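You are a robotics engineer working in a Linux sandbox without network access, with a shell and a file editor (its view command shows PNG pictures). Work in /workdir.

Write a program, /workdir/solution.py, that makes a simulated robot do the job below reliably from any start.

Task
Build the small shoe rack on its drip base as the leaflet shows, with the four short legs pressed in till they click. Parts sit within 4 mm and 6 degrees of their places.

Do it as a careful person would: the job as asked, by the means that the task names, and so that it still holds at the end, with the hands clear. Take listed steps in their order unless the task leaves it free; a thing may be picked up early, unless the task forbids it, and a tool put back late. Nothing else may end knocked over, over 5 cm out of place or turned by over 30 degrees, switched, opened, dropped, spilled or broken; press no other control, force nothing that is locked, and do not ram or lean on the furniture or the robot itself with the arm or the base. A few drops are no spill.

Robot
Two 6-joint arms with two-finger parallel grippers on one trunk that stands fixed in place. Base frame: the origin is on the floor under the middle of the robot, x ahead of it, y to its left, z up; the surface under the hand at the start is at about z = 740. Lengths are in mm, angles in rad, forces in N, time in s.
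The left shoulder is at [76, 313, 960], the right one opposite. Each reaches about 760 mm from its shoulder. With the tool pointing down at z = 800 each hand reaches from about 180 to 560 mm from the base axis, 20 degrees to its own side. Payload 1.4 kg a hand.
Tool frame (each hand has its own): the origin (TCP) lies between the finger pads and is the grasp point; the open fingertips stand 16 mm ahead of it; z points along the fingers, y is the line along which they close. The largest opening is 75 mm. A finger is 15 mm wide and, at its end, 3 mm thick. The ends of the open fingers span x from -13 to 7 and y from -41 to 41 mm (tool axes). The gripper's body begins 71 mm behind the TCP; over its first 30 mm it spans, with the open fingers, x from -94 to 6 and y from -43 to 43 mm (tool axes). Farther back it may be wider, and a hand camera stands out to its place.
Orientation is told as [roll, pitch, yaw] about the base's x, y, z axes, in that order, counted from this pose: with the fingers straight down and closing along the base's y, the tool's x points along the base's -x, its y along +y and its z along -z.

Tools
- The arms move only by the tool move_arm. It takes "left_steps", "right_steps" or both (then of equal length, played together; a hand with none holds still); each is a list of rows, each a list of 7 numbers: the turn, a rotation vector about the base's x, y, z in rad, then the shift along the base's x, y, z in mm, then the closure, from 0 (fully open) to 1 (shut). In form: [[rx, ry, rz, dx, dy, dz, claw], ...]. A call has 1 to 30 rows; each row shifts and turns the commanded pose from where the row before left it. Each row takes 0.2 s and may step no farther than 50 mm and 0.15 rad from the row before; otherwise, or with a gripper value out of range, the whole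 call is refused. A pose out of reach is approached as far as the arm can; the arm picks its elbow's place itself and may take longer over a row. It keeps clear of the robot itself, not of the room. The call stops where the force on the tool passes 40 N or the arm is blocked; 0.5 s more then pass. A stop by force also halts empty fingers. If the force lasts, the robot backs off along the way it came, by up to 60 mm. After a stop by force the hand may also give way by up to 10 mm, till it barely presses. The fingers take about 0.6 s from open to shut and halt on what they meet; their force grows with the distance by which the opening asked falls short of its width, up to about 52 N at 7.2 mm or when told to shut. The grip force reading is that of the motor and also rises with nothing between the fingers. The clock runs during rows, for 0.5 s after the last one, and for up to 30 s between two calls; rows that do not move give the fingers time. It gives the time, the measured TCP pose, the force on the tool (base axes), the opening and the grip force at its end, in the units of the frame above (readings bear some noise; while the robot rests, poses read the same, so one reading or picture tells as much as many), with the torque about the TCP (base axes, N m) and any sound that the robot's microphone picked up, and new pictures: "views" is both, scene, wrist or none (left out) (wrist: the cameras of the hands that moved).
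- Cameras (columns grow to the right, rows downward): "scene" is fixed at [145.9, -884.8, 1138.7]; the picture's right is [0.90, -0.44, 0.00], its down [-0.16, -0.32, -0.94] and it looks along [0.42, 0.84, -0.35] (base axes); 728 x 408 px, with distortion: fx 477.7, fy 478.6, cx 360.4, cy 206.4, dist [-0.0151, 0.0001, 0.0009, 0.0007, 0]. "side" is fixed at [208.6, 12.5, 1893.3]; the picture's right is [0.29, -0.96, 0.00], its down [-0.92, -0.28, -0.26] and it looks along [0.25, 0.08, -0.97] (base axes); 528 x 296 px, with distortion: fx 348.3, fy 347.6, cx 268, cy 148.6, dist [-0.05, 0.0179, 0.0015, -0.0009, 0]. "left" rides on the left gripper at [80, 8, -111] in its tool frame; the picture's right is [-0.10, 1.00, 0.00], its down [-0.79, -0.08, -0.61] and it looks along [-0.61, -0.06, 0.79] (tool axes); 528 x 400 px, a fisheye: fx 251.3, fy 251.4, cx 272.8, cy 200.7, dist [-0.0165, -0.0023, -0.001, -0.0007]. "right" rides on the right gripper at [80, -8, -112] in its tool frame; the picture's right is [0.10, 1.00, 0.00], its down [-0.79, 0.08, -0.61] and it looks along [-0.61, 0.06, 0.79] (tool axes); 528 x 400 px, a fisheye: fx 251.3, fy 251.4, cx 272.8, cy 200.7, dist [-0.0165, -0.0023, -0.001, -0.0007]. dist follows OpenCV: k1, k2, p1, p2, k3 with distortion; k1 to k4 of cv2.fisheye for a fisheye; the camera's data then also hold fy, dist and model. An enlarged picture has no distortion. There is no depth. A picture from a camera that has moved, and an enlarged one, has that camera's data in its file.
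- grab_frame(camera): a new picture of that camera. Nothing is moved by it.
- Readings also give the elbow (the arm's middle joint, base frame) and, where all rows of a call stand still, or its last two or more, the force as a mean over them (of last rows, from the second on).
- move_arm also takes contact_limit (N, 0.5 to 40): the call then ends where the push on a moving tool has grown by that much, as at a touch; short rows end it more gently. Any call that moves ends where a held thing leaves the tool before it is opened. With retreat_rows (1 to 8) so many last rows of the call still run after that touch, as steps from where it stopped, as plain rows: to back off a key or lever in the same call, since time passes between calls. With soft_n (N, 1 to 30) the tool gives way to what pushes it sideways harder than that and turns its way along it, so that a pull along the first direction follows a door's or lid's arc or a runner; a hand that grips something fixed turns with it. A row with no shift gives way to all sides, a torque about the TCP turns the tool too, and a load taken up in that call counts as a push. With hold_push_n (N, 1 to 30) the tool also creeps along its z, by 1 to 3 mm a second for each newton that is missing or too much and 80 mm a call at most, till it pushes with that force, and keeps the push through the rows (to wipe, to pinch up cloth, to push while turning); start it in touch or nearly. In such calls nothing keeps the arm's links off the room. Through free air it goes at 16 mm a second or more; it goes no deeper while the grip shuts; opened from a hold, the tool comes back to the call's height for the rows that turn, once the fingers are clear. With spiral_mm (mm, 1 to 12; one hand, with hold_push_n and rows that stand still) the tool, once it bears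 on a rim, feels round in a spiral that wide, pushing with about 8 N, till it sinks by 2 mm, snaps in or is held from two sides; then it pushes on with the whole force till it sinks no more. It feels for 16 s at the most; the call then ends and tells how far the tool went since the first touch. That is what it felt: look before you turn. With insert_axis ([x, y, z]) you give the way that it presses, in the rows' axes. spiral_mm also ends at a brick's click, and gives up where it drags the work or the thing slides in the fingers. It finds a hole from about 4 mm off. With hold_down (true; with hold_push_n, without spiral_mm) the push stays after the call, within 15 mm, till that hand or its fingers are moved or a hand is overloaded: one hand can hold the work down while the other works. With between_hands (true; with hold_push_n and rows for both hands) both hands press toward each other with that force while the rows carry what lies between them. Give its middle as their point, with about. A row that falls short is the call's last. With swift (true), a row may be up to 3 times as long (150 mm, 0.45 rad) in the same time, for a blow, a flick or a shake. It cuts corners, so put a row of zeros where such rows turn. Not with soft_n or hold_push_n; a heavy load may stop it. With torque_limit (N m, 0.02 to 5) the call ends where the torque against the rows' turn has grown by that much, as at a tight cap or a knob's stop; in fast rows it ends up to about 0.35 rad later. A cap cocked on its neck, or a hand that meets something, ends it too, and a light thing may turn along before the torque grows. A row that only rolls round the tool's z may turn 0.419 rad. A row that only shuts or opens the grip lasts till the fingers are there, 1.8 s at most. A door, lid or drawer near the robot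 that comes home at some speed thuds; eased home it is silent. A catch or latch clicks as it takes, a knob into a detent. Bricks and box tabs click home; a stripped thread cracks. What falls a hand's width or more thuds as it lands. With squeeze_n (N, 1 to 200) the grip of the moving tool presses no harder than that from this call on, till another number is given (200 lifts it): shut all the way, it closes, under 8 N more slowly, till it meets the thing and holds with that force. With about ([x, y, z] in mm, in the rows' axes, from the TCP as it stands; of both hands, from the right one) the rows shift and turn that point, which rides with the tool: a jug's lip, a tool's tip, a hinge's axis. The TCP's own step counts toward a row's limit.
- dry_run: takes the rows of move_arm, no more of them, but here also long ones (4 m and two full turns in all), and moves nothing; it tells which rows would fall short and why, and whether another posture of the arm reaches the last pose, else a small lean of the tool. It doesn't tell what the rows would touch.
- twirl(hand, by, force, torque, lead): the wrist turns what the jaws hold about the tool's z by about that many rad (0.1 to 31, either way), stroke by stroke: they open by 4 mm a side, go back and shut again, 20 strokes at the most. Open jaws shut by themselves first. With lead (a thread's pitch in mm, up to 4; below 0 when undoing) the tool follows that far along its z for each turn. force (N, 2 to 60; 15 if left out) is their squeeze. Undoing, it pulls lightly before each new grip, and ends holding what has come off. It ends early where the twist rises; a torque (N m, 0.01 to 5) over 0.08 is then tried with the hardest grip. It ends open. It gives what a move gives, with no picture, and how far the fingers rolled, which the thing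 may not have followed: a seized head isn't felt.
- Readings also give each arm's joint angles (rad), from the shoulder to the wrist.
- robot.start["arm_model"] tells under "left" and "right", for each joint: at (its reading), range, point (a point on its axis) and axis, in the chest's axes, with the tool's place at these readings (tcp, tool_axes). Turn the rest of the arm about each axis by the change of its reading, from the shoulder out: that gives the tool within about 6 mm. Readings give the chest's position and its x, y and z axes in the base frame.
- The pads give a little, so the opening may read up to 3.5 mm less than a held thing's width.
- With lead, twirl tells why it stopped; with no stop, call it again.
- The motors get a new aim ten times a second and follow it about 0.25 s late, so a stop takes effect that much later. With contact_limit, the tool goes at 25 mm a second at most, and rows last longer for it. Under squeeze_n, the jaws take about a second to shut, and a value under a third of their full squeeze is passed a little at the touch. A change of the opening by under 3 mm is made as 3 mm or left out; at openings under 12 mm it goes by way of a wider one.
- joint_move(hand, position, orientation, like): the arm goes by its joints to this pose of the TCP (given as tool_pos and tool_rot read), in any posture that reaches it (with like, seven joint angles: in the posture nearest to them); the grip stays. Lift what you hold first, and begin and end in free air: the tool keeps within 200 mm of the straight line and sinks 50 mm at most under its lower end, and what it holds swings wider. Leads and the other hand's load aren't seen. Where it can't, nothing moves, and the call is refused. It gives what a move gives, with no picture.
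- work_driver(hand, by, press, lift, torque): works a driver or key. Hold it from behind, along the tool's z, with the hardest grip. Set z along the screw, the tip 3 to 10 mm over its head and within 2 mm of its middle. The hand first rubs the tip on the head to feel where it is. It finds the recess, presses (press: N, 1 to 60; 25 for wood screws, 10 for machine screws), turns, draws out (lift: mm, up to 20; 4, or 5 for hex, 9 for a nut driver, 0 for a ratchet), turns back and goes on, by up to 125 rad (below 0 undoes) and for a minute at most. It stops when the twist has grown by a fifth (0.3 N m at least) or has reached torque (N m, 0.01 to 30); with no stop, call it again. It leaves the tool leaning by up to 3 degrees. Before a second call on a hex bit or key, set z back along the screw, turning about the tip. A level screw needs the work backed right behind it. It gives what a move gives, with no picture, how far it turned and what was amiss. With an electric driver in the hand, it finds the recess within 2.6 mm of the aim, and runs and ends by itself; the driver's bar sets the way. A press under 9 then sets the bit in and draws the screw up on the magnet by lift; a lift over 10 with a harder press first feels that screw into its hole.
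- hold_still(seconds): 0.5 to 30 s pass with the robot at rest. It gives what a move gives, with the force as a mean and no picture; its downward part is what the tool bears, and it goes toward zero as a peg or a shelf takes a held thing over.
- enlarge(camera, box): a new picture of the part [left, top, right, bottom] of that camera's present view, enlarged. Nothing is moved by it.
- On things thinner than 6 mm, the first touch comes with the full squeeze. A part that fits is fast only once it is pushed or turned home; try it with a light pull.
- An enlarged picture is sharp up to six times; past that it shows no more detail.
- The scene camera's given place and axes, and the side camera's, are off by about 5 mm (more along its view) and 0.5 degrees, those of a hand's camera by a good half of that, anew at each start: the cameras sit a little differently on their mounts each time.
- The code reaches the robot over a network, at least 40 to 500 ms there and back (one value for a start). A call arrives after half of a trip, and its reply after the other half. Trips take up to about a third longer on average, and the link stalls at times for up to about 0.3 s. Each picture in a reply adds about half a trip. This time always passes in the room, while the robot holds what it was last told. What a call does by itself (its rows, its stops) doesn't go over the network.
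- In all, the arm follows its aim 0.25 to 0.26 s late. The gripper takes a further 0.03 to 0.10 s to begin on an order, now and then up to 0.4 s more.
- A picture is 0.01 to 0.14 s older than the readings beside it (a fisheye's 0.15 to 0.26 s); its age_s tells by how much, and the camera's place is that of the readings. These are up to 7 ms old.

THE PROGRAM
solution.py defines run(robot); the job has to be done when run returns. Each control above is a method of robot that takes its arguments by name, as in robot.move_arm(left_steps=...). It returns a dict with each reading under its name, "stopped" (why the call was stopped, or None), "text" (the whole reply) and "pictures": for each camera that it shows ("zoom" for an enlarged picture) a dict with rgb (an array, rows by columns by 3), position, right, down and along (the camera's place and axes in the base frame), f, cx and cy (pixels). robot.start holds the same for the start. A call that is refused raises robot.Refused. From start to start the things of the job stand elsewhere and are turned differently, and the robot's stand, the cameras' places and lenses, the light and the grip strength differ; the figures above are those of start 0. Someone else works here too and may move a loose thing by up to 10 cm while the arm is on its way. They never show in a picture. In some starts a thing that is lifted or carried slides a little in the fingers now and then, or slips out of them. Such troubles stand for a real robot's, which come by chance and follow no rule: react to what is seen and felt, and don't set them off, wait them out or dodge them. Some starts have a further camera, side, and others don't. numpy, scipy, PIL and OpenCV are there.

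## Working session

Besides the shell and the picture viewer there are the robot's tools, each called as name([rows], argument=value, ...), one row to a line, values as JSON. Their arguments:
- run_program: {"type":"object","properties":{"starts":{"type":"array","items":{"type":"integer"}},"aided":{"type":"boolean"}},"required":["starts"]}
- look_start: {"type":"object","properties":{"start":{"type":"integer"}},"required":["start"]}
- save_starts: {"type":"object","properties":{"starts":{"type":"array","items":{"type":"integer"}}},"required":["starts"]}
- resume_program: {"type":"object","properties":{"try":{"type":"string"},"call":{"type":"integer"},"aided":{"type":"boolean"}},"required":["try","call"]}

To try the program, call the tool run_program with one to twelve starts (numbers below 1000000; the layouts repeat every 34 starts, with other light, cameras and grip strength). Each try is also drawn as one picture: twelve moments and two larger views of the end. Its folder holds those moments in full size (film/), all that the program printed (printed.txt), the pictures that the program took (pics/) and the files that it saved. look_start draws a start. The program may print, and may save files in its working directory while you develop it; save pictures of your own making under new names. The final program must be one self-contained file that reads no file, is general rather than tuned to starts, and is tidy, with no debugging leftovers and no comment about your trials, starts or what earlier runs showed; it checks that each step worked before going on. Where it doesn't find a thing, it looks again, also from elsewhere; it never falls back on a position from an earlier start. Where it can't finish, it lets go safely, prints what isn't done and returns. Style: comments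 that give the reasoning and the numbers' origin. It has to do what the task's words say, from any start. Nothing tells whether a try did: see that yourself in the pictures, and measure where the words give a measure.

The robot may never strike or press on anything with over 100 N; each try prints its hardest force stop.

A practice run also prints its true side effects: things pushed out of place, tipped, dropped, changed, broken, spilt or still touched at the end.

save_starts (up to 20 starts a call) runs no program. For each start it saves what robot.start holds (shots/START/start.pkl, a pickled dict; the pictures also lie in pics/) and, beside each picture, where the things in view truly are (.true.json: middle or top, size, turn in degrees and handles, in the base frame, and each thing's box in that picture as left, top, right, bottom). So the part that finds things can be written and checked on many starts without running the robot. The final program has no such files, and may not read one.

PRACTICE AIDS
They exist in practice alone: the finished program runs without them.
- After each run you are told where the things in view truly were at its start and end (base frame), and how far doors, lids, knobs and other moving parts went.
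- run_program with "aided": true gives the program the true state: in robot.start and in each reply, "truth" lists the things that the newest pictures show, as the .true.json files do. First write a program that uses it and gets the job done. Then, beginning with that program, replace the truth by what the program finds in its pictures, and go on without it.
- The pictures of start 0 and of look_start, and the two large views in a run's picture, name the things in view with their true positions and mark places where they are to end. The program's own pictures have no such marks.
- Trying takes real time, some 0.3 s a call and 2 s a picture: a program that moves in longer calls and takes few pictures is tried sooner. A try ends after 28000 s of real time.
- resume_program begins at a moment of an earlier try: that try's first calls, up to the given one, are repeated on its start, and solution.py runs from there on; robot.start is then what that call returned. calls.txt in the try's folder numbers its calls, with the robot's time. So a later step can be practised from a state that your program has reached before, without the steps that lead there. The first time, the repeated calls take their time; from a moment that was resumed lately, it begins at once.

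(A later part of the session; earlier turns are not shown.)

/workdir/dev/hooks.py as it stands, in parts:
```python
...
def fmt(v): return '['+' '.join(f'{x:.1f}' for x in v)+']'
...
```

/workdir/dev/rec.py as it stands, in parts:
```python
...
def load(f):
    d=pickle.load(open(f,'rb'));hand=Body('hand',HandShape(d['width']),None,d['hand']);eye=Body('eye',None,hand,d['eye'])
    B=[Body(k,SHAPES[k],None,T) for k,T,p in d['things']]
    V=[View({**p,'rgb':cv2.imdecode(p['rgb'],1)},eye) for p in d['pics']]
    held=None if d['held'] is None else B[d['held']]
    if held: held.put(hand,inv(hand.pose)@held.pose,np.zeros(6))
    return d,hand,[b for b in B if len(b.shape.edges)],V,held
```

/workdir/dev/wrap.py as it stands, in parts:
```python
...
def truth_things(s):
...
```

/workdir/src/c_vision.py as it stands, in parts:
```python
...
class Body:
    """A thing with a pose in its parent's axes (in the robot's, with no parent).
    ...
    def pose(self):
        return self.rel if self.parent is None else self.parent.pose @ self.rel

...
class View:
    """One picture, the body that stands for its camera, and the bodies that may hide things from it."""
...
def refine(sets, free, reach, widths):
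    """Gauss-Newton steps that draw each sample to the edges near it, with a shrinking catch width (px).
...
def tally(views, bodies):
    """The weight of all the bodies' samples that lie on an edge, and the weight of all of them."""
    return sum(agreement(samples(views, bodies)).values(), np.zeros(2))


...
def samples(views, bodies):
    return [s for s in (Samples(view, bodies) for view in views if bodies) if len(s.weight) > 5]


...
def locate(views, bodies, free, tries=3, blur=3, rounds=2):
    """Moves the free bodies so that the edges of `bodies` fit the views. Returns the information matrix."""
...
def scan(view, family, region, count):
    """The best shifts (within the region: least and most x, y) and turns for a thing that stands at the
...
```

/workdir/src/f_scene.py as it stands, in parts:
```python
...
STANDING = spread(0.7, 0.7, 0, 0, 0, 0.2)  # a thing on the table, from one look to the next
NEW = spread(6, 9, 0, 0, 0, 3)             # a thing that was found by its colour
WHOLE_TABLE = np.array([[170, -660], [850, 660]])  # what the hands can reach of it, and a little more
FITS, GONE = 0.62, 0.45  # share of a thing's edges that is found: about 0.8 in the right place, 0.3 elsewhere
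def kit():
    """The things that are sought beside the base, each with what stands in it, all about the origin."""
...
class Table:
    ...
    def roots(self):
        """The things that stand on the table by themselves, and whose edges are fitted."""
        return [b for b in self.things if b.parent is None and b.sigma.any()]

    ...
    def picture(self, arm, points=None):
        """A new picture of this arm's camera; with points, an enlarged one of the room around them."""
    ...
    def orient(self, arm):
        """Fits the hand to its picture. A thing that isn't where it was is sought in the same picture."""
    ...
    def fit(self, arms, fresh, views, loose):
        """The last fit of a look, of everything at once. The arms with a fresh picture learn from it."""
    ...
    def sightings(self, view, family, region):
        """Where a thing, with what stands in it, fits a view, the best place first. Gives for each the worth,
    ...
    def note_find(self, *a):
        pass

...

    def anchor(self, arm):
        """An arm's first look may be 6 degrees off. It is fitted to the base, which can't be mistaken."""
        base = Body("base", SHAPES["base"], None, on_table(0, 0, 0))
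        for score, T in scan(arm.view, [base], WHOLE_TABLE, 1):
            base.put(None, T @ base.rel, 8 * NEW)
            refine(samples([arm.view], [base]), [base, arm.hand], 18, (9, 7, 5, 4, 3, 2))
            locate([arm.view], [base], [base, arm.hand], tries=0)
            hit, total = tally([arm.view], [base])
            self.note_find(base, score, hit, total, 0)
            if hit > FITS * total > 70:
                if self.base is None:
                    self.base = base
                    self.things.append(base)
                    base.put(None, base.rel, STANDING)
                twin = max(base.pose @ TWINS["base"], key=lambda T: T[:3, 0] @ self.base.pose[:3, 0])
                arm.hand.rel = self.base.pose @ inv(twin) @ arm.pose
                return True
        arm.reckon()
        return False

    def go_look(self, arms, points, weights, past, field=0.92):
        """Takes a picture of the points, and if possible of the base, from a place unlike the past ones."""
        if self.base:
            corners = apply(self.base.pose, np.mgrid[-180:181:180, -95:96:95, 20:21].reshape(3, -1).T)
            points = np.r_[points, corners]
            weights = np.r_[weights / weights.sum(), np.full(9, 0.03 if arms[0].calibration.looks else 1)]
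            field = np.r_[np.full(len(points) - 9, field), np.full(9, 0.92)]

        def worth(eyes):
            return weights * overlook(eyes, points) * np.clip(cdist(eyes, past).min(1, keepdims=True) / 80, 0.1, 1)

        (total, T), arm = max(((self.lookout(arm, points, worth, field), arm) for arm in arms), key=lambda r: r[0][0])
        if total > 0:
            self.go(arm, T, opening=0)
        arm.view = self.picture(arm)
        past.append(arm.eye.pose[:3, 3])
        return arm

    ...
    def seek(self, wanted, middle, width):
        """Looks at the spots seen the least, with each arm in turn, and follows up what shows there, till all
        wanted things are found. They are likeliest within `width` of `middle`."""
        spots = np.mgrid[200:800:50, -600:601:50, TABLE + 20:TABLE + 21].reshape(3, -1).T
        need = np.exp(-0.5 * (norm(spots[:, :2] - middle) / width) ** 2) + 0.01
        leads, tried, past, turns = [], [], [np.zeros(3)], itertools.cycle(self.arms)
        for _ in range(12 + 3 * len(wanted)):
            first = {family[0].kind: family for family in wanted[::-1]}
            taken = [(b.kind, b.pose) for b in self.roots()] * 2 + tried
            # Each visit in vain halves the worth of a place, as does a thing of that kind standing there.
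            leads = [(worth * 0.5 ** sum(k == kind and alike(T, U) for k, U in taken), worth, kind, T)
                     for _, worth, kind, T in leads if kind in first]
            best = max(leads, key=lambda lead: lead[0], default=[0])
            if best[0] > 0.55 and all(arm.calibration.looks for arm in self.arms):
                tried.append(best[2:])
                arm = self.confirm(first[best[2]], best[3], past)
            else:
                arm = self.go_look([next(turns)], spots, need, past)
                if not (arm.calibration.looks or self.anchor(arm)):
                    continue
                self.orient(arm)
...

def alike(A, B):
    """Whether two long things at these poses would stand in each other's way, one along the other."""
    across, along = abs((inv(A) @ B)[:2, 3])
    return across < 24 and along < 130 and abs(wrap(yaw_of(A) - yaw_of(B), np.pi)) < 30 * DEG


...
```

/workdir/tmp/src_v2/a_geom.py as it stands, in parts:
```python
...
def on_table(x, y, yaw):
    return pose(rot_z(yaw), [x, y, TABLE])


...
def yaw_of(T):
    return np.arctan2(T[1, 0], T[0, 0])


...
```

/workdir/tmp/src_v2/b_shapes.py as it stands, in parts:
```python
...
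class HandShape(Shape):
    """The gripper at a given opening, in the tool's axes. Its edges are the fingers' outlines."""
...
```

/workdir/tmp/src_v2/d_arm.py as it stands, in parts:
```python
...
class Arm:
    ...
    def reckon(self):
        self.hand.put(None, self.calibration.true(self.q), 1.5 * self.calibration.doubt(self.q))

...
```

```bash
cd /workdir && python3 - <<'EOF'
p='src/f_scene.py';s=open(p).read()
old=s[s.index("    def anchor(self, arm)"):s.index("    def go_look")]
new='''    def anchor(self, arm):
        """An arm's first look may be 6 degrees off. It is fitted to the base, which can't be mistaken."""
        base, view = Body("base", SHAPES["base"], None, on_table(0, 0, 0)), View(arm.view.lens, arm.eye, lambda: [arm.hand])
        for score, T in scan(view, [base], WHOLE_TABLE, 1):
            base.put(None, T @ base.rel, 8 * NEW)
            view.screens = lambda: [arm.hand, base]
            refine(samples([view], [base]), [base, arm.hand], 18, (9, 7, 5, 4, 3, 2))
            locate([view], [base], [base, arm.hand], tries=0, rounds=3)
            hit, total = tally([view], [base])
            self.note_find(base, score, hit, total, 0)
            if hit > FITS * total > 70:
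                if self.base is None:
                    self.base = base
                    self.things.append(base)
                    base.put(None, base.rel, STANDING)
                twin = max(base.pose @ TWINS["base"], key=lambda T: T[:3, 0] @ self.base.pose[:3, 0])
                arm.hand.rel = self.base.pose @ inv(twin) @ arm.pose
                return True
        arm.reckon()
        return False

'''
s=s.replace(old,new)
old=s[s.index("            taken = [(b.kind"):s.index("            best = max(leads")]
new='''            leads = [(worth * 0.65 ** sum(k == kind and alike(T, U) for k, U in tried), worth, kind, T)
                     for _, worth, kind, T in leads if kind in first and not any(covers(b, T) for b in self.roots())]
'''
s=s.replace(old,new)
s=s.replace('''        wanted things are found. They are likeliest within `width` of `middle`."""''','''        wanted things are found. They are likeliest within `width` of `middle`. A place that was looked at in
        vain counts for less."""''')
s=s.replace('''def alike(A, B):''','''def covers(body, T):
    """Whether a pose's origin lies over or under the body, or within 10 mm of that."""
    return (abs((inv(body.pose) @ T)[:2, 3]) < body.shape.high[:2] + 10).all()


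def alike(A, B):''')
open(p,'w').write(s)
EOF
cat > dev/t20.py <<'EOF'
from hooks import *
# offline: sightings in recorded views
d=sys.argv[1];s=int(d.split('start')[-1]);st=pickle.load(open(f'/workdir/shots/{s%34}/start.pkl','rb'))
recs=[pickle.load(open(f,'rb')) for f in sorted(glob.glob(f'/workdir/runs/{d}/ov/*.pkl'))];cur={}
class R:
    start=st
    def grab_frame(self,camera):
        p=cur['r']['pics'][0][1];return dict(pictures={camera:{**p,'rgb':cv2.imdecode(p['rgb'],1)}})
job=Job(R());W=kit()
for r in recs[:int(sys.argv[2])]:
    cur['r']=r;arm=job.arms[r['pics'][0][0]]
    for a,x in zip(job.arms,r['arms']): a.q=x['q'];a.width=x['width'];a.hand.shape=HandShape(a.width);a.eye.rel=x['eye'];a.reckon()
    arm.view=job.picture(arm);P=arm.pose.copy()
    if not (arm.calibration.looks or job.anchor(arm)): continue
    job.orient(arm);job.fit([arm],[arm],[arm.view],[]);print('view',arm.side,fmt(way(P,arm.pose)*D6))
    nf=Table.note_find;Table.note_find=lambda *a:0
    for fam in W[:3]:
        t0=time.time();f=job.sightings(arm.view,fam,WHOLE_TABLE);print('  ',fam[0].kind,f'{time.time()-t0:.1f}s',*[f'{w:.2f}/{c:.2f}{"*" if ok else ""}{T[:2,3].round()}{yaw_of(T)/DEG:.0f}' for w,c,ok,T in f])
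    Table.note_find=nf
print(*[f'{b.kind}{b.pose[:2,3].round()}{yaw_of(b.pose)/DEG:.0f}' for b in truth_things(s) if b.parent is None])
EOF
for s in 19 8 2; do python3 dev/t20.py 023_start$s 5; done 2>&1 | cut -c1-220
```

```text
      find base 0.79 [460.  12.] 100 hit 172/245 worst 0.00
      find hand fit [270.  92.] 36 hit 171/245 worst 0.00
view left [1.8 -0.2 3.9 3.5 1.1 -1.3]
   holder 0.7s 0.92/0.55[351. 362.]10 0.75/0.54[347. 361.]-170
   rest 0.7s 1.19/0.77*[ 454. -371.]77 1.07/0.62[ 445. -408.]77 1.05/0.63*[ 417. -363.]-103 1.04/0.69[ 463. -334.]-103 0.92/0.56[ 396. -397.]77 0.88/0.59[ 473. -297.]-103
   bar 0.3s 0.95/0.70*[286. -97.]-3 0.70/0.51*[ 233. -228.]-4 0.64/0.46[317. 374.]-169 0.59/0.47[ 230. -256.]175
      find base 0.77 [476.  15.] -81 hit 197/251 worst 0.00
      find hand fit [396. -24.] 177 hit 198/251 worst 0.00
view right [-16.0 -4.4 0.1 1.1 -8.3 2.4]
   holder 0.6s 0.77/0.47[350. 325.]9 0.71/0.49[365. 267.]9 0.70/0.47[351. 326.]-173 0.66/0.49[357. 262.]180
   rest 0.3s
   bar 0.3s 0.68/0.46[394. 270.]100 0.64/0.45[325. 294.]179 0.60/0.44[320. 389.]-169 0.60/0.41[316. 415.]10 0.58/0.45[406. 376.]-4
      find hand fit [275.  28.] 43 hit 154/198 worst 0.00
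view left [-1.4 2.3 -2.9 0.2 1.3 -0.0]
   holder 0.6s
   rest 0.7s 1.09/0.80*[ 453. -372.]77 1.02/0.79*[ 420. -364.]77 1.02/0.61*[ 515. -386.]77 0.96/0.67[ 443. -409.]77 0.95/0.69[ 462. -335.]-103 0.89/0.66[ 433. -328.]77
   bar 0.4s 0.88/0.67*[268.  88.]-171 0.86/0.58*[287. -95.]177 0.85/0.59*[268.  87.]-171 0.66/0.58[ 242. -206.]167
      find hand fit [ 290. -270.] 130 hit 167/195 worst 0.00
view right [-12.6 -10.8 -3.3 -1.9 -0.6 0.4]
   holder 0.6s
   rest 0.5s 0.80/0.36*[ 452. -369.]76 0.68/0.34[ 417. -360.]76
   bar 0.4s 1.03/0.66*[ 236. -183.]176 0.94/0.65*[285. -94.]-3 0.77/0.43*[ 234. -201.]-5 0.66/0.56[ 263. -191.]-27 0.58/0.45[290. -14.]-3
      find hand fit [416. 172.] 46 hit 86/121 worst 0.00
view left [1.2 -1.4 1.6 -0.8 -0.3 -0.7]
   holder 0.7s 0.99/0.59*[353. 364.]10 0.71/0.59[350. 348.]-170 0.69/0.48[361. 319.]10
   rest 0.7s 1.13/0.80*[ 457. -376.]-105 1.06/0.71*[ 461. -338.]-105 0.99/0.66*[ 512. -391.]-105 0.96/0.63[ 448. -414.]75 0.90/0.57[ 477. -303.]75 0.87/0.53[ 502. -428.]-105
   bar 0.4s 0.67/0.47[384. 381.]-170 0.61/0.44[321. 370.]11 0.61/0.43[ 479. -341.]-107 0.60/0.43[ 456. -334.]-106
base[469.  23.]-78 bar[215. 113.]-2 bar[ 251. -177.]177 bar[274.  94.]-170 bar[298. -87.]-2 holder[351. 367.]12 rest[ 472. -357.]78
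      find base 0.77 [436.  23.] 89 hit 167/219 worst 0.00
      find hand fit [340. 207.] -65 hit 167/219 worst 0.00
view left [0.2 -0.4 -0.6 1.0 0.8 0.0]
   holder 0.7s 0.81/0.46[456. 389.]179
   rest 0.7s 0.96/0.41*[ 364. -309.]80 0.83/0.38[ 371. -271.]80 0.81/0.43[ 285. -295.]80 0.77/0.38[ 377. -234.]-100 0.74/0.40[ 282. -256.]-100 0.70/0.38[ 283. -217.]-100
   bar 0.4s 1.05/0.84*[461. 246.]88 0.92/0.63*[287. -29.]-5 0.90/0.66*[287. -29.]175 0.79/0.50*[221. -46.]-3 0.74/0.52*[289.  -6.]175 0.65/0.52[231. -65.]-15
      find base 0.89 [439.  29.] -90 hit 197/236 worst 0.00
      find hand fit [297.  68.] 137 hit 197/236 worst 0.00
view right [-2.7 -3.5 -1.2 -1.5 -0.3 -0.3]
   holder 0.6s
   rest 0.7s 1.01/0.65*[ 389. -312.]79 0.95/0.63*[ 414. -317.]-101 0.94/0.51[ 359. -346.]79 0.91/0.58[ 373. -271.]-101 0.87/0.61*[ 455. -325.]79 0.83/0.57[ 438. -283.]-101
   bar 0.3s 1.01/0.90*[287. -28.]175 0.91/0.74*[462. 249.]88 0.85/0.69*[278. 166.]-22 0.72/0.49*[221. -44.]177
      find hand fit [448. 156.] -105 hit 121/161 worst 0.00
view left [-0.3 1.6 3.9 -0.1 0.2 0.5]
   holder 0.6s
   rest 0.3s
   bar 0.4s 0.98/0.74*[274. 169.]158 0.85/0.73*[284. -27.]175 0.67/0.60[232. -31.]173
      find hand fit [ 336. -209.] 104 hit 65/80 worst 0.00
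view right [-2.6 -0.0 0.1 0.6 -0.3 -0.3]
   holder 0.6s
   rest 0.7s 1.11/0.97*[ 365. -303.]-101 0.97/0.80[ 357. -341.]79 0.96/0.80[ 372. -266.]-101 0.93/0.76*[ 323. -295.]79 0.84/0.68[ 333. -258.]-101 0.82/0.68[ 297. -329.]79
   bar 0.3s
      find hand fit [334. -39.] -163 hit 177/234 worst 0.00
view left [-0.2 -3.6 2.1 -0.1 -0.3 0.1]
   holder 0.6s
   rest 0.7s 1.04/0.80*[ 365. -306.]-101 0.98/0.76*[ 415. -315.]79 0.93/0.69[ 372. -268.]-101 0.91/0.67[ 379. -348.]79 0.90/0.68[ 405. -275.]-101 0.87/0.63[ 413. -354.]-101
   bar 0.4s 0.99/0.85*[279. 169.]-21 0.89/0.75*[287. -26.]175 0.87/0.55*[462. 249.]88 0.82/0.49*[221. -40.]-3 0.65/0.48[419. 316.]158 0.56/0.52[ 631. -658.]-141
base[437.  27.]90 bar[278. 167.]159 bar[225. -42.]178 bar[459. 250.]-91 bar[289. -25.]-4 holder[457. 394.]-0 rest[ 371. -300.]80
      find base 0.83 [ 472. -101.] 92 hit 180/235 worst 0.00
      find hand fit [273.  91.] 42 hit 180/235 worst 0.00
view left [1.4 0.7 5.7 0.4 -3.2 -0.2]
   holder 0.6s 1.06/0.71*[445. 269.]-5 0.97/0.48*[445. 269.]-5 0.85/0.59[440. 269.]175
   rest 0.7s 0.89/0.42*[ 455. -465.]88 0.84/0.40*[ 433. -464.]88 0.81/0.39[ 456. -427.]88 0.78/0.36*[ 410. -464.]88 0.77/0.34[ 434. -426.]88 0.68/0.33[ 324. -462.]-91
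   bar 0.3s 0.90/0.91*[ 323. -217.]-7 0.85/0.68*[ 249. -316.]-5 0.79/0.59*[ 248. -331.]-5 0.76/0.63*[300.  -2.]-9 0.64/0.59[ 316. -285.]177 0.64/0.59[207. 632.]4
      find base 0.86 [ 465. -113.] 92 hit 208/278 worst 0.00
      find hand fit [ 444. -188.] 175 hit 207/278 worst 0.00
view right [8.3 11.7 1.4 -0.3 -0.3 0.9]
   holder 0.6s 0.69/0.43[445. 240.]-8
   rest 0.7s 1.02/0.70*[ 453. -462.]88 0.94/0.68*[ 499. -463.]-92 0.88/0.58[ 471. -500.]88 0.86/0.63[ 475. -424.]-92 0.82/0.55[ 498. -501.]-92 0.79/0.58[ 514. -426.]-92
   bar 0.3s 0.61/0.49[492. 322.]174 0.61/0.46[494. 265.]-14 0.59/0.34[466. 170.]85
      find hand fit [337. 219.] -66 hit 138/165 worst 0.00
view left [0.7 9.6 0.3 1.3 1.1 -0.2]
   holder 0.6s 1.08/0.68*[447. 271.]-5 1.02/0.72[442. 271.]175 0.93/0.51[442. 271.]175
   rest 0.3s
   bar 0.3s 0.91/0.69*[300.  -3.]170 0.86/0.65*[ 321. -219.]-7 0.85/0.67*[300.  -3.]-10 0.75/0.55*[ 326. -178.]174 0.72/0.56[506. 267.]-5
      find hand fit [ 446. -335.] 76 hit 30/36 worst 0.00
view right [-0.9 1.7 -1.1 1.0 0.2 0.1]
   holder 0.2s
   rest 0.7s 1.06/0.95*[ 457. -461.]89 0.91/0.77[ 457. -498.]89 0.90/0.80[ 458. -423.]-91 0.86/0.65*[ 519. -462.]89 0.78/0.66[ 509. -424.]-91 0.78/0.64[ 456. -536.]89
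   bar 0.3s
      find hand fit [562. 632.] 113 hit 12/19 worst 0.00
view left [-0.6 -0.2 0.5 -0.5 0.4 -0.2]
   holder 0.2s
   rest 0.3s
   bar 0.3s 0.64/0.42[653. 622.]-100 0.58/0.36[581. 635.]79
base[ 465. -115.]-88 bar[222.  32.]-7 bar[ 239. -324.]174 bar[295. -13.]170 bar[ 314. -227.]-8 holder[445. 257.]-6 rest[ 443. -475.]88
```

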